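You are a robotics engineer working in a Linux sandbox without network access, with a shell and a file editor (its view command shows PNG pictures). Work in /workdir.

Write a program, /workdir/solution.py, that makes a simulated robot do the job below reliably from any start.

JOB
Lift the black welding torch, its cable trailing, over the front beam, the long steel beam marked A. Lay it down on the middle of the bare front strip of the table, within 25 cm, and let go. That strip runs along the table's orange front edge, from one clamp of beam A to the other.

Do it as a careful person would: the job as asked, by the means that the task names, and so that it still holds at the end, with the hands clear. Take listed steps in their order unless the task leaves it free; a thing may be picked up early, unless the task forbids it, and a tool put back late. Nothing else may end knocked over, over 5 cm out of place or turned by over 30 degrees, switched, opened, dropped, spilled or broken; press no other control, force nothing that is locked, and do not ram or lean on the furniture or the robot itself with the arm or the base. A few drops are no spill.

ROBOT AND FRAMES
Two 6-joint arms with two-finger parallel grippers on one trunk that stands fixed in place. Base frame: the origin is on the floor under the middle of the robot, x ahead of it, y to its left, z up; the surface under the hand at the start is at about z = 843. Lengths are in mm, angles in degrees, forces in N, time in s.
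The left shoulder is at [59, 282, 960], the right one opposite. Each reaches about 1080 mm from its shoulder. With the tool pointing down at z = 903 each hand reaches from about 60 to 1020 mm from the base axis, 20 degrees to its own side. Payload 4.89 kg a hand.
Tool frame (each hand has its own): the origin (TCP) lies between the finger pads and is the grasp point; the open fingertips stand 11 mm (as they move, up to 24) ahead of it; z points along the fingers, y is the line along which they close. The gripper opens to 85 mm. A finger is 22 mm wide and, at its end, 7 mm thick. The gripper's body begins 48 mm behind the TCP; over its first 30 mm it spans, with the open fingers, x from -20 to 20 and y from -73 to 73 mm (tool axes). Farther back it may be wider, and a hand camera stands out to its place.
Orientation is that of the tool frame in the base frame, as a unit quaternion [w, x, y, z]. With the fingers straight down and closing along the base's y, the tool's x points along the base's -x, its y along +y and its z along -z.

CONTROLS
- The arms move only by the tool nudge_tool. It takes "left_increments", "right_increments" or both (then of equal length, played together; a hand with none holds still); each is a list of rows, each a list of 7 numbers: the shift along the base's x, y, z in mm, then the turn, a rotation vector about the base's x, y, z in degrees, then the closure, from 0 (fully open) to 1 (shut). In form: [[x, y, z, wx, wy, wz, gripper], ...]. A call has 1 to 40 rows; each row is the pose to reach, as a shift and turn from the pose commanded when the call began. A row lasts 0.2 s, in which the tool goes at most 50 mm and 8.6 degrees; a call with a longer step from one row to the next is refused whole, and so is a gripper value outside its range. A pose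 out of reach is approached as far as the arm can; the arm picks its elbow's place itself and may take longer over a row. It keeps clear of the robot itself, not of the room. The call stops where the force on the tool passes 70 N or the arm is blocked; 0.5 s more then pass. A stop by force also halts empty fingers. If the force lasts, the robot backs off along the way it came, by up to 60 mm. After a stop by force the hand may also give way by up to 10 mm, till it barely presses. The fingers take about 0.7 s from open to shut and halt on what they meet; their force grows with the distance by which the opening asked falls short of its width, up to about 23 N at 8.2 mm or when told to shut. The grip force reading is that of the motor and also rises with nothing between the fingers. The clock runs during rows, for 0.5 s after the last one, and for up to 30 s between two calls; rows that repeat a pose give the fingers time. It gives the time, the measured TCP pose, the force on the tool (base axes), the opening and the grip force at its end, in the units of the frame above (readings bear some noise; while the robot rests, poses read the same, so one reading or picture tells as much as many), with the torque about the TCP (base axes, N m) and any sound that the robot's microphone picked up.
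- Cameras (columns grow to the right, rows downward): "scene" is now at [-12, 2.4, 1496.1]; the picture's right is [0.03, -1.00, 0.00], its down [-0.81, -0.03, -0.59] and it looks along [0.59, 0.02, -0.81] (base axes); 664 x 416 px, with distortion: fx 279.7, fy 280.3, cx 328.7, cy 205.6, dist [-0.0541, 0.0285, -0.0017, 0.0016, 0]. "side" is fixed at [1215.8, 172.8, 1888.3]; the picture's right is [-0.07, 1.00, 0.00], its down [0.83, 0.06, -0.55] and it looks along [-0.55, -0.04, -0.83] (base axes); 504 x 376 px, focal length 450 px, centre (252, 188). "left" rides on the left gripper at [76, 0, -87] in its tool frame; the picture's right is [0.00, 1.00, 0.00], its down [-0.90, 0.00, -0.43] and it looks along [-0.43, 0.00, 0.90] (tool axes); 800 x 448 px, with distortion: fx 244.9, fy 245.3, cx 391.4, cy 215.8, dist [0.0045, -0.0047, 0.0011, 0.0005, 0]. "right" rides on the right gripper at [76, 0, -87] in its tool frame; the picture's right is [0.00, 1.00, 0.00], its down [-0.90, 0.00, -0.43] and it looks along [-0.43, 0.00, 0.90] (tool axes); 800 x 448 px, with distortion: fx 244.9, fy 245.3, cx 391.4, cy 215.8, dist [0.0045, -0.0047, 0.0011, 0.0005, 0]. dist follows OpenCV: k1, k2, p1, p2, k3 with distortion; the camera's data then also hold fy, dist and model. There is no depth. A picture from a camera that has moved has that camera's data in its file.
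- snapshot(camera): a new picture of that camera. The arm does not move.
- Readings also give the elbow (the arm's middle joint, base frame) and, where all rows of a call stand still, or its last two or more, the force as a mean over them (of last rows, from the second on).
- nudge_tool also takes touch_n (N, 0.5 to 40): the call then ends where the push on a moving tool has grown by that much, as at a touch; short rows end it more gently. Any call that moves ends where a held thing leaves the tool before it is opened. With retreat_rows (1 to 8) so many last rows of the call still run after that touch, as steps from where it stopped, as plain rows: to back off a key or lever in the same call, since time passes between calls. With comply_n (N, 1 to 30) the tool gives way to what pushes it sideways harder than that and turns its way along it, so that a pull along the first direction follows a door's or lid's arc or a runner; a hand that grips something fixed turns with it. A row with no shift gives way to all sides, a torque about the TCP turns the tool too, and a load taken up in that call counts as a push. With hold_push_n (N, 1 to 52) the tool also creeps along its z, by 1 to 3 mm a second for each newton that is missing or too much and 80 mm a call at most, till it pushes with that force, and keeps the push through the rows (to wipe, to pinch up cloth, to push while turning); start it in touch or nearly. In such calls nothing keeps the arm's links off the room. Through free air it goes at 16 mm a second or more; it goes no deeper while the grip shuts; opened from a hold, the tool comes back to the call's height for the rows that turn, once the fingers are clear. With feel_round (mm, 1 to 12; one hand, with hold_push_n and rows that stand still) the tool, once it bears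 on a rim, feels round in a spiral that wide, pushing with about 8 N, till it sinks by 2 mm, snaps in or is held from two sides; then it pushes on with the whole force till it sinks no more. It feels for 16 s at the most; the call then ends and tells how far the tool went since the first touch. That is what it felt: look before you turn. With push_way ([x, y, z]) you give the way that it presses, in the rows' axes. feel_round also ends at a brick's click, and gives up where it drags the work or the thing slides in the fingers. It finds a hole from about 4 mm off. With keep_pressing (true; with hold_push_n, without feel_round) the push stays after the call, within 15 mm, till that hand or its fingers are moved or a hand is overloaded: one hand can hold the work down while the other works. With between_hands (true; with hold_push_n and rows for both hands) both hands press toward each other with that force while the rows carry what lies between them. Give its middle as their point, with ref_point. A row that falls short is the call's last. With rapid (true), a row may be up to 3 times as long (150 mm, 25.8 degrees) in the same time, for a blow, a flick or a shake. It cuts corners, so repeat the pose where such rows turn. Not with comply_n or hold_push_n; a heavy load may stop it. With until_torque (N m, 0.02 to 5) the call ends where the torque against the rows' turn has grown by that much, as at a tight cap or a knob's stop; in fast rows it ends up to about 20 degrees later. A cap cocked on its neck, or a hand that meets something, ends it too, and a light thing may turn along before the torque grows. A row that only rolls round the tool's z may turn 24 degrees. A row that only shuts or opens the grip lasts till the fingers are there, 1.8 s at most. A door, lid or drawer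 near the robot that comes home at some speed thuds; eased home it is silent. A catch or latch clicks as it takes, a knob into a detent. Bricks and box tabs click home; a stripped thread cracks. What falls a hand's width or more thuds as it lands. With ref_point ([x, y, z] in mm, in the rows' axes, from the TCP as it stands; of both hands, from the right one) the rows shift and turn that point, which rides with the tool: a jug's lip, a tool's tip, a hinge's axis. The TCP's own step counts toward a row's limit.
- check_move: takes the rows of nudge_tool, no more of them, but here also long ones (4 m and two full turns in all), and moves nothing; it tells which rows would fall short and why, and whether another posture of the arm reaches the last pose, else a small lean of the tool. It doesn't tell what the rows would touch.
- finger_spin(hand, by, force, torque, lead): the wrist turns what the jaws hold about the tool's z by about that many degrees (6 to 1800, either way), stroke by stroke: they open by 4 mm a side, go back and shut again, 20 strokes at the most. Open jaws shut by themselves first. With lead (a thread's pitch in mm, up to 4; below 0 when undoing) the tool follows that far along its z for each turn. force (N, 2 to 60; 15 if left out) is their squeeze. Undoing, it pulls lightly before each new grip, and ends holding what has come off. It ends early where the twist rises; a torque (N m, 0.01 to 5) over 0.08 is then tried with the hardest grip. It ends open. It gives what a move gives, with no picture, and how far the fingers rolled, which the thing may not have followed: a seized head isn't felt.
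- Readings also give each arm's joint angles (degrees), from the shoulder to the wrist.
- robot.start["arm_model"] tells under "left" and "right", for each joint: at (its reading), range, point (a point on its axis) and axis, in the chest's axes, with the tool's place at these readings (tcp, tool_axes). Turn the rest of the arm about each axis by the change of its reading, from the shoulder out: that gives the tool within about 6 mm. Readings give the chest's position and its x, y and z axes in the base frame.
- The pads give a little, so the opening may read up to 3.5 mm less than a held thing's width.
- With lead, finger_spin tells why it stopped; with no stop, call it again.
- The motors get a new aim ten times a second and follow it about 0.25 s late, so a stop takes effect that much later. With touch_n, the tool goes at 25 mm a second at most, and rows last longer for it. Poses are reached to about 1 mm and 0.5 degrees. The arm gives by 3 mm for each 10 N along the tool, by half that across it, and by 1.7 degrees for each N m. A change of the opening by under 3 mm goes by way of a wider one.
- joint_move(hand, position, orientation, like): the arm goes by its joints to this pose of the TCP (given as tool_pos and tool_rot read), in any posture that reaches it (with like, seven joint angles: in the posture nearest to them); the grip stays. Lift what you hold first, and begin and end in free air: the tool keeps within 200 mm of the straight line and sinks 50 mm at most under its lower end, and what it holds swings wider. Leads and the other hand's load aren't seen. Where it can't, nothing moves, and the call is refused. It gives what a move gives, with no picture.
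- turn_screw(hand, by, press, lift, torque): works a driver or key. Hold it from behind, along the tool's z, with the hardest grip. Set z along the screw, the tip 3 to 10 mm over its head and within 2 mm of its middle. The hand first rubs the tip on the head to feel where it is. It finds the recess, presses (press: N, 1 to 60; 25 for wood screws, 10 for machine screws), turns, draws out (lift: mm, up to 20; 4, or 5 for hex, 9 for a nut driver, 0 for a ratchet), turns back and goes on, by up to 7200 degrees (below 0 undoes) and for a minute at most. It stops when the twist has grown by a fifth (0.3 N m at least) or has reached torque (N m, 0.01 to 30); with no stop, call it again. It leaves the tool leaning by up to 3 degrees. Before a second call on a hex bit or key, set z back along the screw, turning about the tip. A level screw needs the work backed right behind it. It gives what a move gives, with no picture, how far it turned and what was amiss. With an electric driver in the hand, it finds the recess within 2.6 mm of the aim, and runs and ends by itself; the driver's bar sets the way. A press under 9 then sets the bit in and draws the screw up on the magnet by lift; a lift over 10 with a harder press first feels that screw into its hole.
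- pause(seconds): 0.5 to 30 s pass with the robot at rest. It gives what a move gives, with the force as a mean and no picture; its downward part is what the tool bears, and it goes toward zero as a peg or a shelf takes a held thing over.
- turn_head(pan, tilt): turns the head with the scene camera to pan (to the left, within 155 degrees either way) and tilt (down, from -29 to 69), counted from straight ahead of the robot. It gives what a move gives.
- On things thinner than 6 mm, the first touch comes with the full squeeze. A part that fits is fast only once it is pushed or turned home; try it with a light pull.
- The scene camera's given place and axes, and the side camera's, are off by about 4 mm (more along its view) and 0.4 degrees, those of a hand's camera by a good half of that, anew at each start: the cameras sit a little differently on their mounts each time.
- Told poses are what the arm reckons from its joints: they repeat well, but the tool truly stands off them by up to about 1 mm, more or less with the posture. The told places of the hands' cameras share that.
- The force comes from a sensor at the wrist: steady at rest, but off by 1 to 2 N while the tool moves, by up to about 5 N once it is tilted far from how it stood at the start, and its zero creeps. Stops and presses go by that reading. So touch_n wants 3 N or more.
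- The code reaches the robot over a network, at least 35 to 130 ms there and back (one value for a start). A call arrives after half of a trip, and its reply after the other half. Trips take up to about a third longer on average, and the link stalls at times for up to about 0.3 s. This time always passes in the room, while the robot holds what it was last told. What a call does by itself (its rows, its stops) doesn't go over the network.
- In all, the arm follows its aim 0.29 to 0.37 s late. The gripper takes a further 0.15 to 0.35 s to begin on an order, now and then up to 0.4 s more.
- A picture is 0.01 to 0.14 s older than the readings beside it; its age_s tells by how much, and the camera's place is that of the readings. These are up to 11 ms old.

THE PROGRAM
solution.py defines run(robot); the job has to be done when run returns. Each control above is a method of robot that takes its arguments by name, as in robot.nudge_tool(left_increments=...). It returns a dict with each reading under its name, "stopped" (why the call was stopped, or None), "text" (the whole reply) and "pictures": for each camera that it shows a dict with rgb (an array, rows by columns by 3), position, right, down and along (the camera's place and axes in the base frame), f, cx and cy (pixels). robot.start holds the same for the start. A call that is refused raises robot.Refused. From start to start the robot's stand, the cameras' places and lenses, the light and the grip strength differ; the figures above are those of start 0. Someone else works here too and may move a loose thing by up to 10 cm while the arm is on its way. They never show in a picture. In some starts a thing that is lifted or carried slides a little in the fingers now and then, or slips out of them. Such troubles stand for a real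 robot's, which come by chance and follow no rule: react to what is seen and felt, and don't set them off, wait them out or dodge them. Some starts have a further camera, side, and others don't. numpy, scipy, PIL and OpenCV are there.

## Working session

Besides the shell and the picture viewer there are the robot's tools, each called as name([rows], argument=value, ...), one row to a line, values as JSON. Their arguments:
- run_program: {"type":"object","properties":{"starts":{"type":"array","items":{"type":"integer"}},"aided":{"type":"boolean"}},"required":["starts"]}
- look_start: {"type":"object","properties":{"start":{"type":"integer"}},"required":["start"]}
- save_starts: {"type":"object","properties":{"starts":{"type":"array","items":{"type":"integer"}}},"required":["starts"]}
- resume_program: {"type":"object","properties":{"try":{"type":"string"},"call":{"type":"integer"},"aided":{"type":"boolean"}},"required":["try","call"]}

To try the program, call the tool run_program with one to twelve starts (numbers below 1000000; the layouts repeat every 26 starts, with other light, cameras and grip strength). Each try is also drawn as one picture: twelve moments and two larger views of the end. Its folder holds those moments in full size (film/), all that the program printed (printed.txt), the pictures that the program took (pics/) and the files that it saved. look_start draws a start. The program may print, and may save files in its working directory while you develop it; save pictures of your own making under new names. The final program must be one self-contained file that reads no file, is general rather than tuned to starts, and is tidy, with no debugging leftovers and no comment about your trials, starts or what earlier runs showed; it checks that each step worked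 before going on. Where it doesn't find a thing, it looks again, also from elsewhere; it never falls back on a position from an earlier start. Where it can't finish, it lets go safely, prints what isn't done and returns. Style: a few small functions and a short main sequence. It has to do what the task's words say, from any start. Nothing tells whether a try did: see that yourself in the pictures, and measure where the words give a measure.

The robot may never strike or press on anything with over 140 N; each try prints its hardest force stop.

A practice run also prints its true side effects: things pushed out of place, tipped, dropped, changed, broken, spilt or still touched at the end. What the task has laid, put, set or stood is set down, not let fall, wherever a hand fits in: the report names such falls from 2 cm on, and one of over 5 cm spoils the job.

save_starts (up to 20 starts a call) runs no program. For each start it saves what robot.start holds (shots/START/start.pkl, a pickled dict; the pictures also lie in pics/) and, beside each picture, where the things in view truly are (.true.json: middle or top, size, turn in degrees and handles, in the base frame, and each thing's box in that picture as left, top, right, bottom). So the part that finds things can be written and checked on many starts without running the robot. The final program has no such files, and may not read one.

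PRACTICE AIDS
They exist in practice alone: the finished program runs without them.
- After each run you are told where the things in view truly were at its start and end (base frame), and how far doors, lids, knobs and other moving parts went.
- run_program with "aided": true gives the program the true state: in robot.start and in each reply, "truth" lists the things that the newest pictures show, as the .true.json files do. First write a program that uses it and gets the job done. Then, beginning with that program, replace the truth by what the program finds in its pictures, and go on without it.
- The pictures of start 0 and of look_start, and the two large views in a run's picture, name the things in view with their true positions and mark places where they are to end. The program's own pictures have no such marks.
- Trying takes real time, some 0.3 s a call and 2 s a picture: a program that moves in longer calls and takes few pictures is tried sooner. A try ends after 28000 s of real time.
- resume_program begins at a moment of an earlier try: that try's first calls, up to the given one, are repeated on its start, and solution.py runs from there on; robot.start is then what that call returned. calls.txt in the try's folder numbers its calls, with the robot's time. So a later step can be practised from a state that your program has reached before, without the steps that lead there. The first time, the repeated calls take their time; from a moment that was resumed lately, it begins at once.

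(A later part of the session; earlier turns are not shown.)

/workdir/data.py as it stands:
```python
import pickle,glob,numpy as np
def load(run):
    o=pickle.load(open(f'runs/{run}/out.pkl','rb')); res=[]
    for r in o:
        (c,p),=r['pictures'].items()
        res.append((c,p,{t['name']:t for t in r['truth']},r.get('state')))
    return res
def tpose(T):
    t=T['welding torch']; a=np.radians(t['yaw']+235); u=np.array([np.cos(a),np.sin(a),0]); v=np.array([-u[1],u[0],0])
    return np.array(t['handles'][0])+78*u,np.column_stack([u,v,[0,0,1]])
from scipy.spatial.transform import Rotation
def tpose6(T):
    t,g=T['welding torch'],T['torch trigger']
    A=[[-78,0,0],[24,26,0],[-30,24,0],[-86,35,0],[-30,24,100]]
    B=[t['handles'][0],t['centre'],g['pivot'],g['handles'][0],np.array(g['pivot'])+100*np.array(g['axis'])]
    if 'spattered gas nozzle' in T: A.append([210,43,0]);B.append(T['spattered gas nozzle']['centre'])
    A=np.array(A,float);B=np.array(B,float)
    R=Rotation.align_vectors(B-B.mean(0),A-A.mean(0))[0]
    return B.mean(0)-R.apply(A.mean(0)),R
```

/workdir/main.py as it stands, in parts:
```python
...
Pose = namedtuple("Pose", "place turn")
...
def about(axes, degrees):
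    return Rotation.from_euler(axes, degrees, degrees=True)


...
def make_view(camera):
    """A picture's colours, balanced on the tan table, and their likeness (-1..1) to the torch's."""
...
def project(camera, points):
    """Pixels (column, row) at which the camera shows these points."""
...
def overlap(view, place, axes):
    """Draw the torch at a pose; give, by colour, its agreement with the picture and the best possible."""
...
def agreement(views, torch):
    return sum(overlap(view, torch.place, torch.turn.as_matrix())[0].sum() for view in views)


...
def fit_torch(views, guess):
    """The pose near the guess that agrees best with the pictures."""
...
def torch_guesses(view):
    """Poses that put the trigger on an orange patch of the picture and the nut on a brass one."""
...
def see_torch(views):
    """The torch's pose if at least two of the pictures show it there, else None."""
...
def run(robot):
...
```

View /workdir/v/a.png

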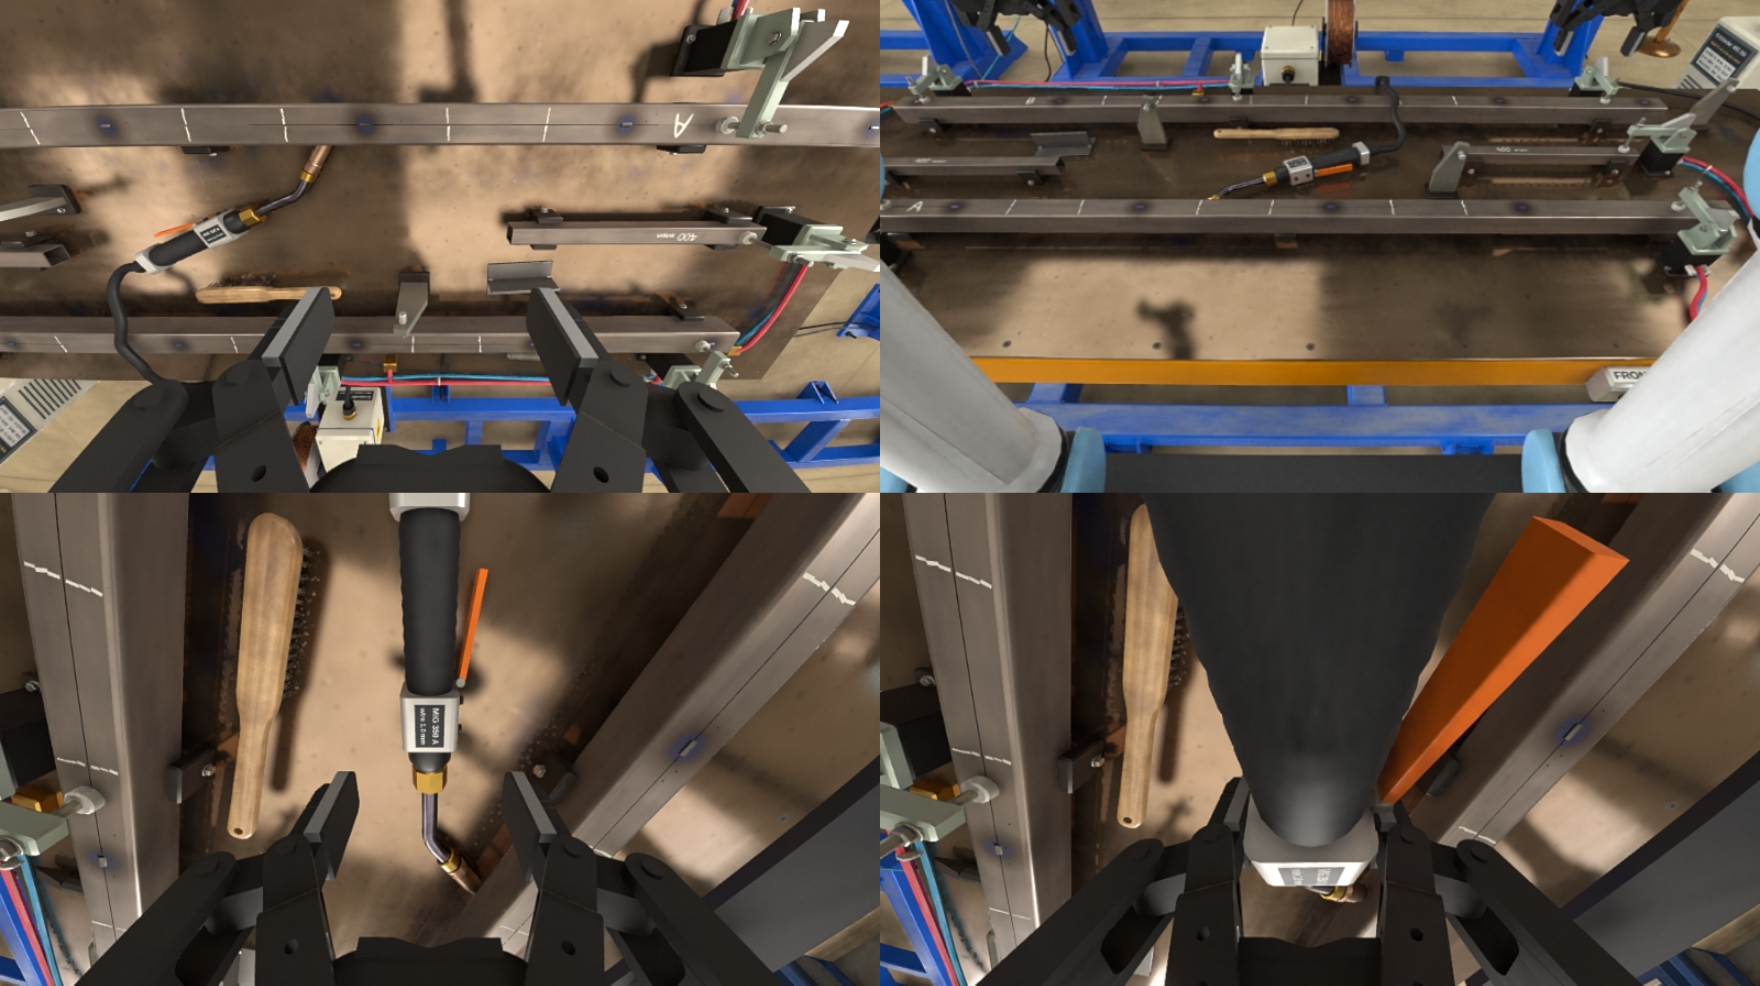

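```bash
cd /workdir; for s in 1 2 7; do echo == $s; cat runs/008_start$s/printed.txt; tail -22 runs/008_start$s/log.txt | cut -c1-180; done; cat > t2.py <<'E'
import data,numpy as np,cv2,main as M
rows=[]
for s in (1,2,7):
    D=data.load(f'008_start{s}')
    L=D[-3:]
    t=M.see_torch([M.make_view(p) for c,p,T,_ in L])
    print(s,t.place.round(),t.turn.as_euler('ZYX',degrees=True).round(1))
    for c,p,T,_ in L:
        print('   ',{k:(T[k].get('centre'),T[k].get('handles')) for k in T if 'nozzle' in k or 'torch' in k})
        if 'torch trigger' in T:
            pl,R=data.tpose6(T); print('   true',pl.round(),R.as_euler('ZYX',degrees=True).round(1))
    print('   est handle',(t.place+t.turn.apply([-78,0,0])).round(),'nozzle',(t.place+t.turn.apply([210,43,0])).round())
    rows.append(np.hstack([cv2.resize(np.asarray(p['rgb']),(640,358)) for c,p,T,_ in L]))
cv2.imwrite('v/a.png',np.vstack(rows)[...,::-1])
E
python t2.py
```

```text
== 1
HARNESS drop at -26
Setback: the carry ended early: None
Not done: the torch is not known to be laid on the front strip (no hand can get round the torch where it lies).
17 17.3 nudge r [749.2, -17.1, 924.9] [-0.1, -0.8, 0.5] 66.3 0.0   
18 20.5 nudge r [750.3, -17.4, 868.7] [-0.7, -0.4, 0.3] 66.3 0.1   
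19    snap 9 right ([[750.0, -88.0, 865.0]], -145.0, [0.0, 0.0, 1.0])
20 22.0 nudge r [750.1, -16.2, 868.9] [-0.5, 0.2, 0.3] 66.3 0.0   
21 23.9 nudge r [750.2, -16.2, 868.9] [-0.07, -0.03, 0.53] 44.1 42.3   
22 25.6 nudge r [750.1, -16.1, 888.6] [0.4, -0.9, -9.6] 44.1 42.3   
23 26.7 pause  [750.2, -15.9, 888.5] [0.08, -0.09, -10.07] 44.1 42.8   
24    snap 10 right ([[751.0, -88.0, 885.0]], -145.0, [0.0, 0.0, 1.0])
25 29.2 nudge r [750.8, -15.9, 992.9] [1.5, 0.3, -11.0] 44.1 42.5   
26 30.3 pause  [750.9, -15.9, 992.7] [1.3, 0.26, -10.82] 44.1 42.5   
27    snap 11 right ([[752.0, -88.0, 989.0]], -144.0, [0.0, 0.0, 1.0])
28 33.8 nudge r [544.1, -22.0, 992.9] [2.4, 0.0, -9.6] 44.1 42.6   
29 35.5 nudge r [543.8, -22.6, 993.5] [0.06, 0.32, -2.59] 50.3 0.1   
30 37.1 pause  [543.8, -22.6, 993.5] [-0.81, 0.1, 0.01] 50.3 0.0   
31 39.3 nudge r [543.8, -22.6, 993.5] [-0.81, 0.05, 0.06] 0.0 31.3   
32 41.9 nudge r [543.8, -22.6, 993.5] [-0.89, -0.02, -0.12] 65.9 0.0   
33 43.9 nudge r [543.5, -22.5, 1053.1] [-0.3, 0.1, -0.2] 65.9 0.1   
34 45.0 nudge r [543.6, -22.6, 1063.5] [-0.5, -0.3, 0.6] 65.9 0.0   
35 49.6 nudge lr [460.2, 380.2, 1197.8] [-0.1, 0.0, 0.2] 85.0 0.0   
36    snap 12 left ([[543.0, -82.0, 931.0]], -117.0, [0.19, 0.48, 0.86])
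37    snap 13 right ([[543.0, -82.0, 931.0]], -117.0, [0.19, 0.48, 0.86])
38    snap 14 scene ([[543.0, -82.0, 931.0]], -117.0, [0.19, 0.48, 0.86])
== 2
HARNESS drop at 69
Setback: the carry ended early: None
Not done: the torch is not known to be laid on the front strip (no hand can get round the torch where it lies).
19    snap 9 left ([[750.0, -38.0, 865.0]], -145.0, [0.0, 0.0, 1.0])
20 20.4 nudge l [749.8, 35.4, 868.9] [0.7, 0.1, -0.5] 66.4 0.0   
21 22.1 nudge l [750.1, 35.5, 869.0] [0.85, -0.06, 0.11] 44.0 25.8   
22 23.4 nudge l [750.0, 35.9, 888.7] [0.7, -0.2, -10.4] 44.0 25.8   
23 24.4 pause  [750.4, 35.9, 889.2] [0.52, -0.01, -10.34] 44.0 26.3   
24    snap 10 left ([[751.0, -38.0, 885.0]], -145.0, [0.0, 0.0, 1.0])
25 26.9 nudge l [750.2, 35.2, 992.5] [1.4, 0.3, -10.8] 44.0 26.0   
26 27.9 pause  [750.3, 35.2, 992.3] [1.71, 0.25, -10.73] 44.0 25.7   
27    snap 11 left ([[751.0, -39.0, 988.0]], -145.0, [0.0, 0.0, 1.0])
28 30.3 nudge l [642.0, 30.9, 993.7] [2.3, -0.1, -10.3] 44.0 25.9   
29 31.8 nudge l [640.9, 30.8, 993.3] [0.6, -0.58, -2.67] 49.6 0.1   
30 33.4 pause  [640.9, 30.8, 993.3] [0.26, -0.38, -0.3] 49.6 0.0   
31 35.2 nudge l [640.9, 30.8, 993.2] [0.41, -0.16, -0.24] 0.0 21.0   
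32 37.3 nudge l [640.9, 30.8, 993.2] [0.17, -0.05, -0.2] 66.4 0.0   
33 39.4 nudge l [640.7, 30.8, 1053.3] [0.3, -0.6, -0.6] 66.4 0.0   
34 40.5 nudge l [640.7, 31.1, 1063.3] [-0.3, 0.5, -0.9] 66.4 0.1   
35 44.9 nudge lr [510.7, 380.2, 1198.1] [0.5, -0.6, 0.0] 85.2 0.1   
36    snap 12 left ([[658.0, -39.0, 878.0]], -134.0, None)
37    snap 13 right ([[658.0, -39.0, 878.0]], -134.0, None)
38    snap 14 scene ([[658.0, -39.0, 878.0]], -134.0, None)
39    check ['left'] left hand would fall short: row 1 (row 1: joint 3 at its end (1 is at the shoulder); short
40    check ['right'] right hand would fall short: row 1, 2 (row 1: joint 3 at its end (1 is at the shoulder); s
== 7
HARNESS drop at -15
Setback: the carry ended early: None
HARNESS drop at -52
Setback: the carry ended early: None
Not done: the torch is not known to be laid on the front strip (no hand can get round the torch where it lies).
46 61.3 nudge r [565.6, -23.7, 997.2] [0.1, 0.2, -0.2] 66.4 0.0   
47 64.4 nudge r [562.5, -21.0, 943.6] [-0.3, -0.2, 0.0] 66.4 0.1   
48    snap 18 right ([[609.0, -76.0, 931.0]], -103.0, [0.05, -0.06, 1.0])
49 65.9 nudge r [560.3, -18.8, 943.7] [-0.2, -0.2, -0.3] 66.4 0.1   
50 68.0 nudge r [560.0, -19.3, 943.8] [-2.23, -1.84, 0.3] 44.1 36.9   
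51 69.3 nudge r [560.2, -18.4, 963.1] [1.0, -0.2, -10.5] 44.1 36.7   
52 70.4 pause  [560.1, -18.5, 963.2] [0.85, -0.34, -10.43] 44.1 36.7   
53    snap 19 right ([[610.0, -75.0, 950.0]], -103.0, [0.05, -0.05, 1.0])
54 72.2 nudge r [561.1, -19.6, 992.5] [1.6, -0.2, -11.7] 44.1 35.9   
55 73.3 pause  [561.0, -19.8, 992.5] [1.82, -0.33, -10.44] 44.1 36.3   
56    snap 20 right ([[612.0, -76.0, 987.0]], -102.0, [-0.02, 0.01, 1.0])
57 76.4 nudge r [522.4, -15.3, 993.5] [2.4, -0.1, -10.6] 44.1 36.9   
58 78.3 nudge r [521.2, -15.5, 993.5] [0.49, -0.22, -1.67] 49.6 0.0  thud 
59 79.9 pause  [521.2, -15.5, 993.5] [-0.03, -0.36, 0.06] 49.6 0.1   
60 82.1 nudge r [521.2, -15.5, 993.5] [0.08, -0.18, -0.07] 0.0 29.9   
61 84.2 nudge r [521.2, -15.5, 993.5] [-0.14, -0.19, -0.18] 66.1 0.0   
62 86.3 nudge r [521.1, -15.5, 1053.5] [-0.4, 0.2, -0.3] 66.1 0.1   
63 87.5 nudge r [520.9, -15.4, 1062.7] [-0.5, -0.2, -0.6] 66.1 0.0   
64 92.2 nudge lr [459.7, 380.2, 1197.7] [0.4, -0.6, 0.0] 85.3 0.0   
65    snap 21 left ([[530.0, -86.0, 923.0]], -127.0, [0.21, 0.38, 0.9])
66    snap 22 right ([[530.0, -86.0, 923.0]], -127.0, [0.21, 0.38, 0.9])
67    snap 23 scene ([[530.0, -86.0, 923.0]], -127.0, [0.21, 0.38, 0.9])
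1 [502. -24. 912.] [123.1  18.1  23.2]
    {'welding torch': ([468.0, -11.0, 908.0], [[543.0, -82.0, 931.0]]), 'torch trigger': ([513.0, -84.0, 938.0], [[518.0, -102.0, 947.0]]), 'spattered gas nozzle': ([359.0, 131.0, 854.0], None)}
   true [503. -20. 905.] [122.9  19.   24.8]
    {'welding torch': ([468.0, -11.0, 908.0], [[543.0, -82.0, 931.0]]), 'torch trigger': ([513.0, -84.0, 938.0], [[518.0, -102.0, 947.0]]), 'spattered gas nozzle': ([359.0, 131.0, 854.0], None)}
   true [503. -20. 905.] [122.9  19.   24.8]
    {'welding torch': ([468.0, -11.0, 908.0], [[543.0, -82.0, 931.0]]), 'torch trigger': ([513.0, -84.0, 938.0], [[518.0, -102.0, 947.0]]), 'spattered gas nozzle': ([359.0, 131.0, 854.0], None)}
   true [503. -20. 905.] [122.9  19.   24.8]
   est handle [543. -86. 936.] nozzle [357. 126. 863.]
2 [642.  34. 895.] [100.3 -10.3  14. ]
    {'welding torch': ([614.0, 55.0, 900.0], [[658.0, -39.0, 878.0]]), 'spattered gas nozzle': ([565.0, 232.0, 935.0], None)}
    {'welding torch': ([614.0, 55.0, 900.0], [[658.0, -39.0, 878.0]]), 'spattered gas nozzle': ([565.0, 232.0, 935.0], None)}
    {'welding torch': ([614.0, 55.0, 900.0], [[658.0, -39.0, 878.0]]), 'spattered gas nozzle': ([565.0, 232.0, 935.0], None)}
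   est handle [656. -41. 881.] nozzle [564. 228. 943.]
7 [504. -17. 903.] [111.6  16.3  18. ]
    {'welding torch': ([469.0, -2.0, 901.0], [[530.0, -86.0, 923.0]]), 'torch trigger': ([499.0, -83.0, 929.0], [[501.0, -102.0, 936.0]]), 'spattered gas nozzle': ([389.0, 160.0, 854.0], None)}
   true [502. -16. 900.] [111.7  16.7  19.8]
    {'welding torch': ([469.0, -2.0, 901.0], [[530.0, -86.0, 923.0]]), 'torch trigger': ([499.0, -83.0, 929.0], [[501.0, -102.0, 936.0]]), 'spattered gas nozzle': ([389.0, 160.0, 854.0], None)}
   true [502. -16. 900.] [111.7  16.7  19.8]
    {'welding torch': ([469.0, -2.0, 901.0], [[530.0, -86.0, 923.0]]), 'torch trigger': ([499.0, -83.0, 929.0], [[501.0, -102.0, 936.0]]), 'spattered gas nozzle': ([389.0, 160.0, 854.0], None)}
   true [502. -16. 900.] [111.7  16.7  19.8]
   est handle [531. -87. 925.] nozzle [390. 159. 857.]
```

View /workdir/v/a.png

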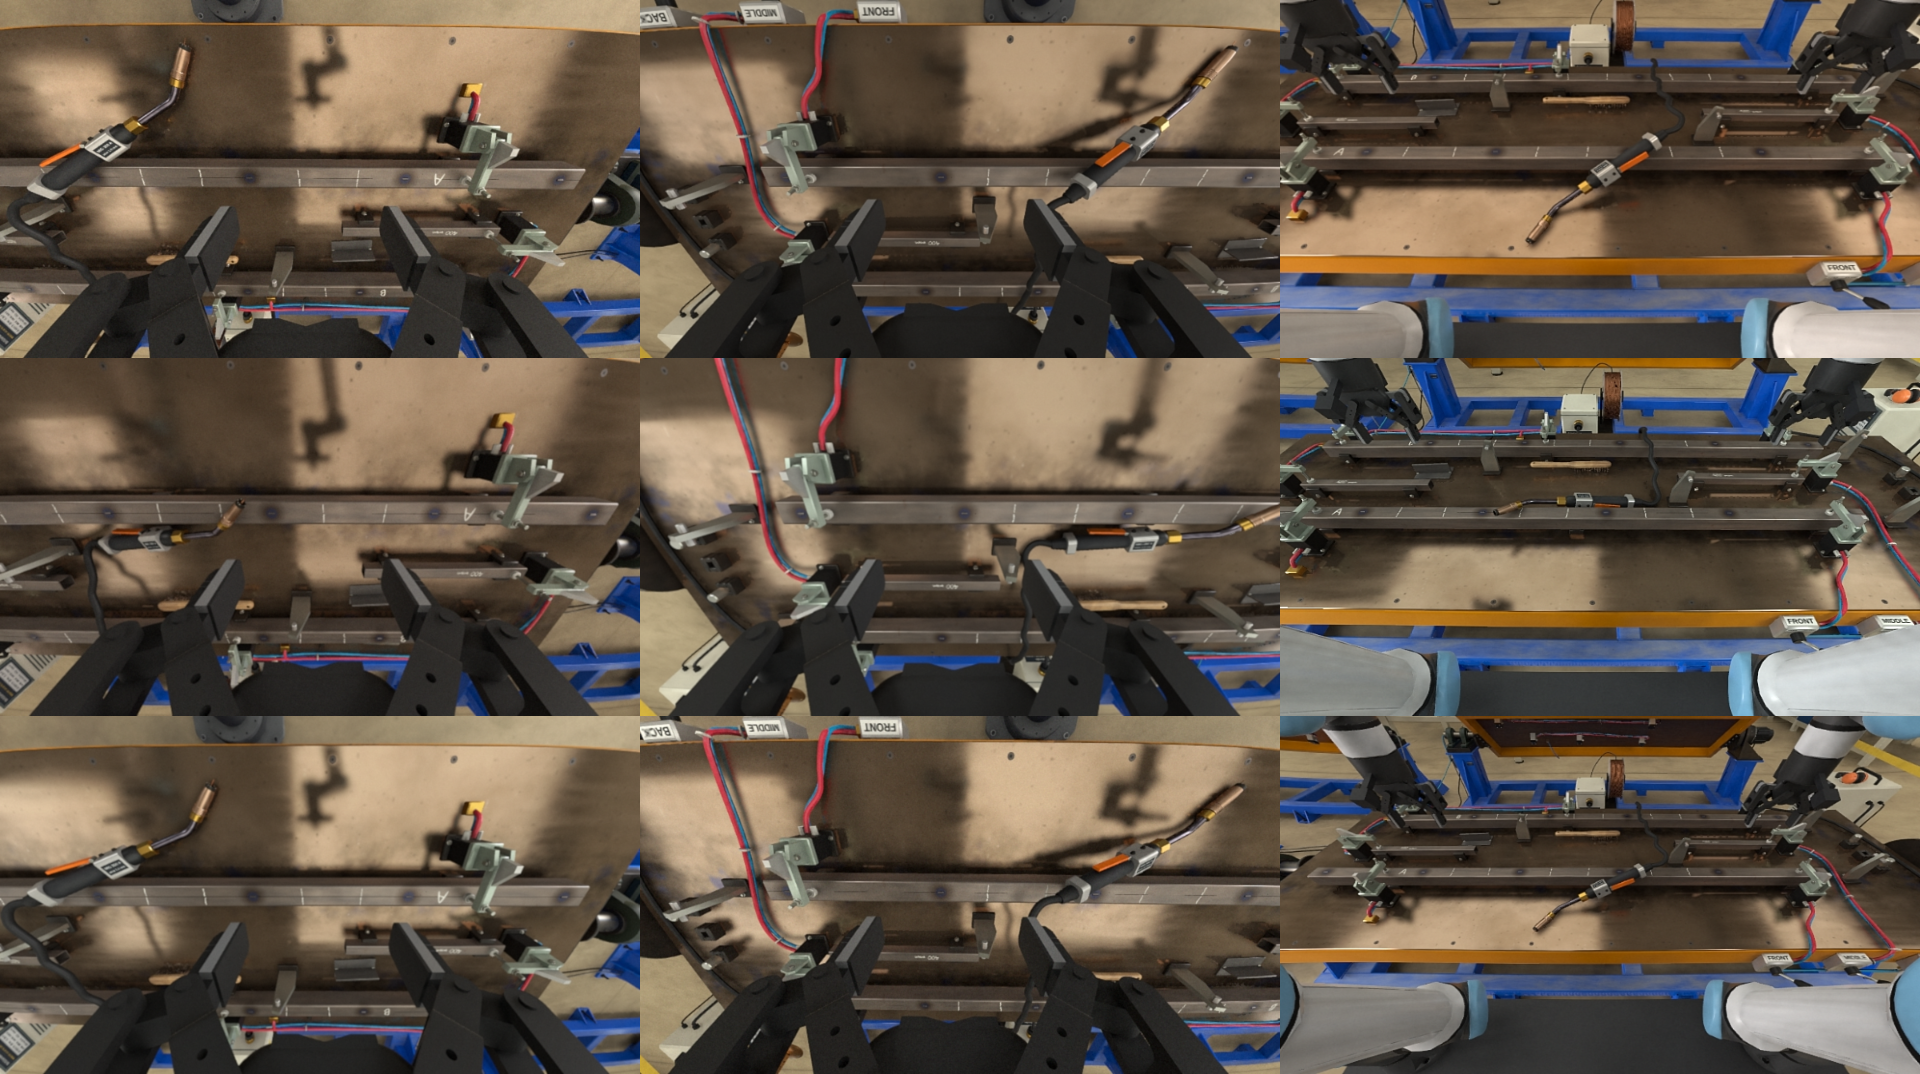

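```bash
cd /workdir; head -24 runs/008_start0/log.txt | cut -c1-160; cat > t3.py <<'E'
import data,numpy as np,cv2,main as M
D=data.load('008_start0')
def shares(v,t):
    f,p=M.overlap(v,t.place,t.turn.as_matrix()); return (f/np.maximum(p,100)).round(2)
for i0 in (3,6,9,12):
    L=D[i0:i0+3]; V=[M.make_view(p) for c,p,T,_ in L]
    t=M.see_torch(V); print(i0,[c for c,*_ in L],t and (t.place.round(),t.turn.as_euler('ZYX',degrees=True).round(1)))
    G=[list(M.torch_guesses(v)) for v in V]; print('  guesses',[len(g) for g in G])
    g=max(sum(G,[]),key=lambda g:M.agreement(V,g)); f=M.fit_torch(V,g)
    print('  fit',f.place.round(),f.turn.as_euler('ZYX',degrees=True).round(1),M.agreement(V,f),[shares(v,f) for v in V])
    tr=M.Pose(np.array([800,40,865.]),M.about('z',90)); f=M.fit_torch(V,tr)
    print('  true',f.place.round(),M.agreement(V,f),[shares(v,f) for v in V])
L=D[6:9]
cv2.imwrite('v/a.png',np.hstack([cv2.resize(np.asarray(p['rgb']),(640,358)) for c,p,T,_ in L])[...,::-1])
E
python t3.py
```

```text
1 2.2 nudge lr [620.0, 380.4, 1198.1] [0.5, -0.1, 0.3] 85.2 0.0   
2    snap 0 left ([[800.0, -38.0, 865.0]], -145.0, None)
3    snap 1 right ([[800.0, -38.0, 865.0]], -145.0, None)
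5    snap 2 scene ([[800.0, -38.0, 865.0]], -145.0, None)
6 5.1 nudge lr [639.7, 379.8, 1198.0] [0.0, 0.4, -0.2] 85.2 0.1   
7    snap 3 left ([[800.0, -38.0, 865.0]], -145.0, None)
8    snap 4 right ([[800.0, -38.0, 865.0]], -145.0, None)
9    snap 5 scene ([[800.0, -38.0, 865.0]], -145.0, None)
10    check ['left'] every row is in reach
11 7.8 pause  [639.7, 379.9, 1198.0] [-0.13, 0.16, 0.07] 85.2 0.1   
12 12.6 nudge l [794.6, 33.5, 988.6] [0.4, -0.5, -0.3] 66.5 0.0   
13    snap 6 left ([[800.0, -38.0, 865.0]], -145.0, [0.0, 0.0, 1.0])
14    snap 7 right ([[800.0, -38.0, 865.0]], -145.0, [0.0, 0.0, 1.0])
15    snap 8 scene ([[800.0, -38.0, 865.0]], -145.0, [0.0, 0.0, 1.0])
16 16.4 nudge l [794.8, 33.8, 988.9] [0.04, -0.18, -0.2] 66.5 0.0   
17 18.4 nudge l [795.0, 33.8, 1048.9] [-0.6, 0.3, -0.7] 66.5 0.0   
18 19.6 nudge l [794.7, 33.7, 1063.1] [0.1, 0.6, 0.0] 66.5 0.0   
19 24.4 nudge lr [639.9, 380.5, 1198.1] [0.1, -0.4, 0.3] 85.2 0.2   
20    snap 9 left ([[800.0, -38.0, 865.0]], -145.0, None)
21    snap 10 right ([[800.0, -38.0, 865.0]], -145.0, None)
22    snap 11 scene ([[800.0, -38.0, 865.0]], -145.0, None)
23    check ['left'] every row is in reach
24 27.4 pause  [640.0, 380.3, 1198.0] [-0.1, -0.21, 0.24] 85.2 0.0   
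25 32.0 nudge l [794.4, 33.7, 989.3] [-0.2, -0.2, 0.8] 66.5 0.0   
3 ['left', 'right', 'scene'] (array([794.,  37., 872.]), array([89.9, -0.8,  0.8]))
  guesses [150, 126, 378]
  fit [794.  38. 872.] [89.9 -0.6  3. ] 4490.246612930088 [array([0.74, 0.16, 0.58, 0.24]), array([0.75, 0.63, 0.61, 0.28]), array([ 0.57,  0.08,  0.25, -0.12])]
  true [795.  38. 873.] 4490.8082425663015 [array([0.76, 0.17, 0.57, 0.23]), array([0.78, 0.61, 0.6 , 0.29]), array([ 0.57,  0.17,  0.27, -0.13])]
6 ['left', 'right', 'scene'] None
  guesses [210, 126, 378]
  fit [800.  35. 870.] [90.1 -1.1 -1.1] 14328.06095738738 [array([0.86, 0.59, 0.88, 0.41]), array([0.14, 0.28, 0.42, 0.17]), array([ 0.55,  0.11,  0.22, -0.19])]
  true [800.  35. 870.] 14315.272332487686 [array([0.88, 0.59, 0.88, 0.41]), array([0.14, 0.27, 0.42, 0.16]), array([ 0.55,  0.11,  0.22, -0.18])]
9 ['left', 'right', 'scene'] (array([794.,  37., 872.]), array([89.7, -0.8,  3.3]))
  guesses [162, 138, 378]
  fit [795.  38. 873.] [89.9 -1.   0.6] 4488.873931001639 [array([0.79, 0.22, 0.57, 0.23]), array([0.78, 0.55, 0.61, 0.27]), array([ 0.56,  0.13,  0.25, -0.12])]
  true [795.  37. 872.] 4499.13118603942 [array([0.78, 0.2 , 0.55, 0.26]), array([0.75, 0.62, 0.62, 0.26]), array([ 0.56,  0.03,  0.25, -0.14])]
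12 ['left', 'right', 'scene'] None
  guesses [210, 138, 378]
  fit [800.  35. 869.] [89.9 -1.2 -0.7] 14466.405681341872 [array([0.88, 0.6 , 0.88, 0.44]), array([0.19, 0.32, 0.45, 0.12]), array([ 0.52,  0.13,  0.21, -0.17])]
  true [800.  35. 869.] 14453.750166424536 [array([0.89, 0.63, 0.89, 0.44]), array([0.17, 0.3 , 0.45, 0.13]), array([ 0.52,  0.03,  0.2 , -0.2 ])]
```

View /workdir/v/a.png

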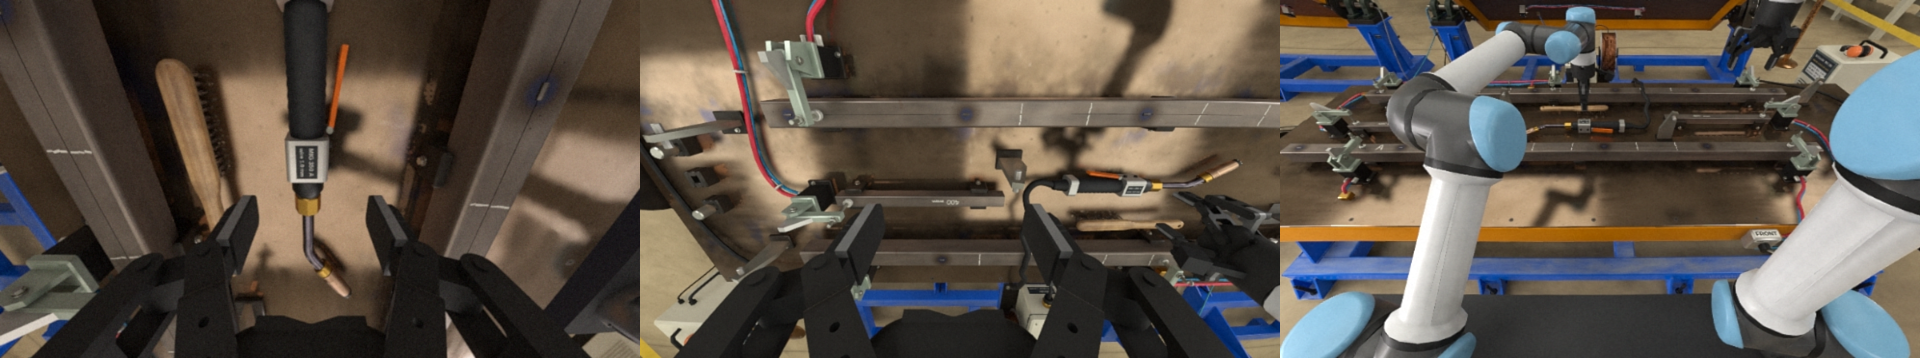

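```bash
cd /workdir; nproc; cat > ev5.py <<'E'
import data,numpy as np,cv2,main as M,sys,glob,os
from multiprocessing import Pool
def ev(v,t):
    f,p=M.overlap(v,t.place,t.turn.as_matrix()); s=(f/np.maximum(p,100)); return max(0,min(s[0],s[2]))
def see(views):
    guesses = [guess for view in views for guess in M.torch_guesses(view)]
    if not guesses: return None
    score = lambda t:M.agreement(views,t)
    torch = M.fit_torch(views, max(guesses, key=score))
    rolled = [M.fit_torch(views, M.Pose(torch.place, torch.turn * M.about("x", roll))) for roll in (-30, 30)]
    return max(torch, *rolled, key=score)
def one(run):
    D=data.load(run); out=[]
    i=0
    while i+3<=len(D):
        L=D[i:i+3]
        if sorted(c for c,*_ in L)!=['left','right','scene'] or (L[0][0]!='left' and run[:3]>'005'): i+=1; continue
        V=[M.make_view(p) for c,p,T,_ in L]; t=see(V)
        T={}; [T.update(l[2]) for l in L]
        if t is None: out.append(f'{run} {i} NONE'); i+=3; continue
        e=t.place+t.turn.apply([-78,0,0])-T['welding torch']['handles'][0]
        e2=t.place+t.turn.apply([24,26,0])-T['welding torch']['centre']
        E=[round(ev(v,t),2) for v in V]
        out.append((round(sum(E),2),f'{run} {i} zmin {min(v.camera["position"][2] for v in V):.0f} err {e.round()} {e2.round()} {E}'))
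        i+=3
    return out
if __name__=='__main__':
    runs=[os.path.basename(os.path.dirname(p)) for g in sys.argv[1:] for p in sorted(glob.glob(f'runs/{g}*/out.pkl'))]
    with Pool() as P: R=sum(P.map(one,runs),[])
    print([r for r in R if isinstance(r,str)]); R=sorted(r for r in R if not isinstance(r,str)); print(len(R))
    for r in R[:25]: print(*r)
    print(np.percentile([r[0] for r in R],[5,25,50,75]))
E
time python ev5.py 004 005 007 008 | sed 's/np.float64//g'
```

```text
2
[]
118
0.89 005_start1 9 zmin 1287 err [-4. -4.  6.] [-4. -4.  7.] [(0.09), (0.56), (0.24)]
1.02 005_start1 0 zmin 1287 err [-5. -3.  5.] [-5. -3.  7.] [(0.21), (0.59), (0.22)]
1.04 004_start3 10 zmin 1098 err [-1.  1. -4.] [-1.  0. -3.] [(0.83), 0, (0.21)]
1.04 008_start1 0 zmin 1286 err [-4. -3.  6.] [-5. -3.  7.] [(0.28), (0.57), (0.19)]
1.05 005_start6 9 zmin 1288 err [-2. -0. -4.] [-1. -0. -3.] [(0.62), (0.2), (0.23)]
1.09 008_start2 12 zmin 1285 err [-2. -2.  3.] [-1. -3.  5.] [(0.46), (0.63), 0]
1.14 008_start1 3 zmin 1286 err [-6. -4.  6.] [-5. -3.  9.] [(0.36), (0.56), (0.22)]
1.19 005_start1 12 zmin 1288 err [-4. -3.  5.] [-4. -3.  8.] [(0.47), (0.45), (0.27)]
1.21 008_start0 18 zmin 1076 err [ 0. -5.  3.] [ 0. -5.  5.] [(0.85), (0.14), (0.22)]
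1.21 008_start0 36 zmin 1077 err [ 0. -5.  4.] [ 0. -5.  4.] [(0.87), (0.12), (0.22)]
1.21 008_start3 24 zmin 1069 err [ 2.  1. -4.] [ 3.  1. -3.] [(0.68), (0.53), 0]
1.22 008_start0 30 zmin 1076 err [ 0. -5.  3.] [ 0. -5.  4.] [(0.87), (0.15), (0.2)]
1.23 008_start0 6 zmin 1077 err [ 0. -5.  4.] [ 0. -5.  5.] [(0.86), (0.15), (0.22)]
1.25 005_start6 0 zmin 1288 err [-2. -1. -4.] [-2. -1. -1.] [(0.66), (0.59), 0]
1.25 005_start6 12 zmin 1288 err [-1. -1. -3.] [ 0. -1. -2.] [(0.6), (0.38), (0.27)]
1.27 008_start0 24 zmin 1077 err [ 0. -5.  2.] [-0. -5.  4.] [(0.87), (0.21), (0.19)]
1.28 007_start11 11 zmin 1285 err [-3. -6.  0.] [-1. -5.  4.] [(0.52), (0.66), (0.1)]
1.28 008_start0 12 zmin 1076 err [ 0. -5.  2.] [ 0. -5.  4.] [(0.88), (0.19), (0.21)]
1.28 008_start7 12 zmin 1286 err [ 2. -2.  2.] [ 3. -2.  2.] [(0.64), (0.64), 0]
1.32 005_start7 0 zmin 1287 err [ 0. -2.  2.] [ 1. -2.  5.] [(0.56), (0.67), (0.09)]
1.32 007_start0 6 zmin 1076 err [ 0. -5.  3.] [ 0. -5.  5.] [(0.89), (0.23), (0.2)]
1.33 008_start7 0 zmin 1285 err [ 0. -2.  2.] [ 2. -2.  5.] [(0.62), (0.65), (0.06)]
1.34 004_start1 0 zmin 1268 err [-5. -2.  5.] [-5. -2.  8.] [(0.6), (0.26), (0.48)]
1.34 004_start6 0 zmin 1268 err [-3. -0. -3.] [-2. -0. -1.] [(0.72), 0, (0.62)]
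1.34 008_start7 3 zmin 1286 err [-0. -3.  3.] [ 1. -2.  6.] [(0.61), (0.63), (0.1)]
[1.1325 1.3825 1.48   1.68  ]
real	1m2.717s
user	2m0.075s
sys	0m1.492s
```

```bash
cd /workdir; cat > ev6.py <<'E'
import data,numpy as np,cv2,main as M,sys,glob,os
from multiprocessing import Pool
from ev5 import ev,see
def one(run):
    D=data.load(run); out=[]
    for i in (0,3,6,9,12):
        L=D[i:i+3]
        if len(L)<3 or sorted(c for c,*_ in L)!=['left','right','scene']: continue
        V=[M.make_view(p) for c,p,T,_ in L]; t=see(V)
        V2=[]
        for c,p,T,_ in L:
            px=M.project(p,t.place+t.turn.apply(np.vstack([M.CORNERS,[[240,65,0]]])))
            m=np.zeros(np.asarray(p['rgb']).shape[:2],np.uint8); cv2.fillConvexPoly(m,cv2.convexHull(px.astype(np.int32)),255); m=cv2.dilate(m,np.ones((9,9)))
            V2.append(M.make_view({**p,'rgb':cv2.inpaint(np.ascontiguousarray(p['rgb']),m,3,cv2.INPAINT_TELEA)}))
        t=see(V2)
        if t: E=[round(float(ev(v,t)),2) for v in V2]; out.append((round(sum(E),2),run,i,E,t.place.round().tolist()))
    return out
if __name__=='__main__':
    runs=[os.path.basename(os.path.dirname(p)) for g in sys.argv[1:] for p in sorted(glob.glob(f'runs/{g}*/out.pkl'))]
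    with Pool() as P: R=sorted(sum(P.map(one,runs),[]))[::-1]
    print(len(R))
    for r in R[:10]: print(*r)
E
time python ev6.py 005
```

```text
10
0.0 005_start5 12 [0.0, 0.0, 0.0] [1030.0, 239.0, 860.0]
0.0 005_start5 9 [0.0, 0.0, 0.0] [983.0, 250.0, 880.0]
0.0 005_start5 0 [0.0, 0.0, 0.0] [956.0, 209.0, 894.0]
0.0 005_start4 12 [0.0, 0.0, 0.0] [1057.0, 242.0, 937.0]
0.0 005_start4 9 [0.0, 0.0, 0.0] [989.0, 198.0, 883.0]
0.0 005_start4 0 [0.0, 0.0, 0.0] [961.0, 218.0, 884.0]
0.0 005_start2 12 [0.0, 0.0, 0.0] [963.0, 302.0, 917.0]
0.0 005_start1 12 [0.0, 0.0, 0.0] [1013.0, 226.0, 891.0]
0.0 005_start1 9 [0.0, 0.0, 0.0] [967.0, 182.0, 894.0]
0.0 005_start1 0 [0.0, 0.0, 0.0] [978.0, 199.0, 914.0]
real	0m16.930s
user	0m31.:00s
sys	0m0.450s
```

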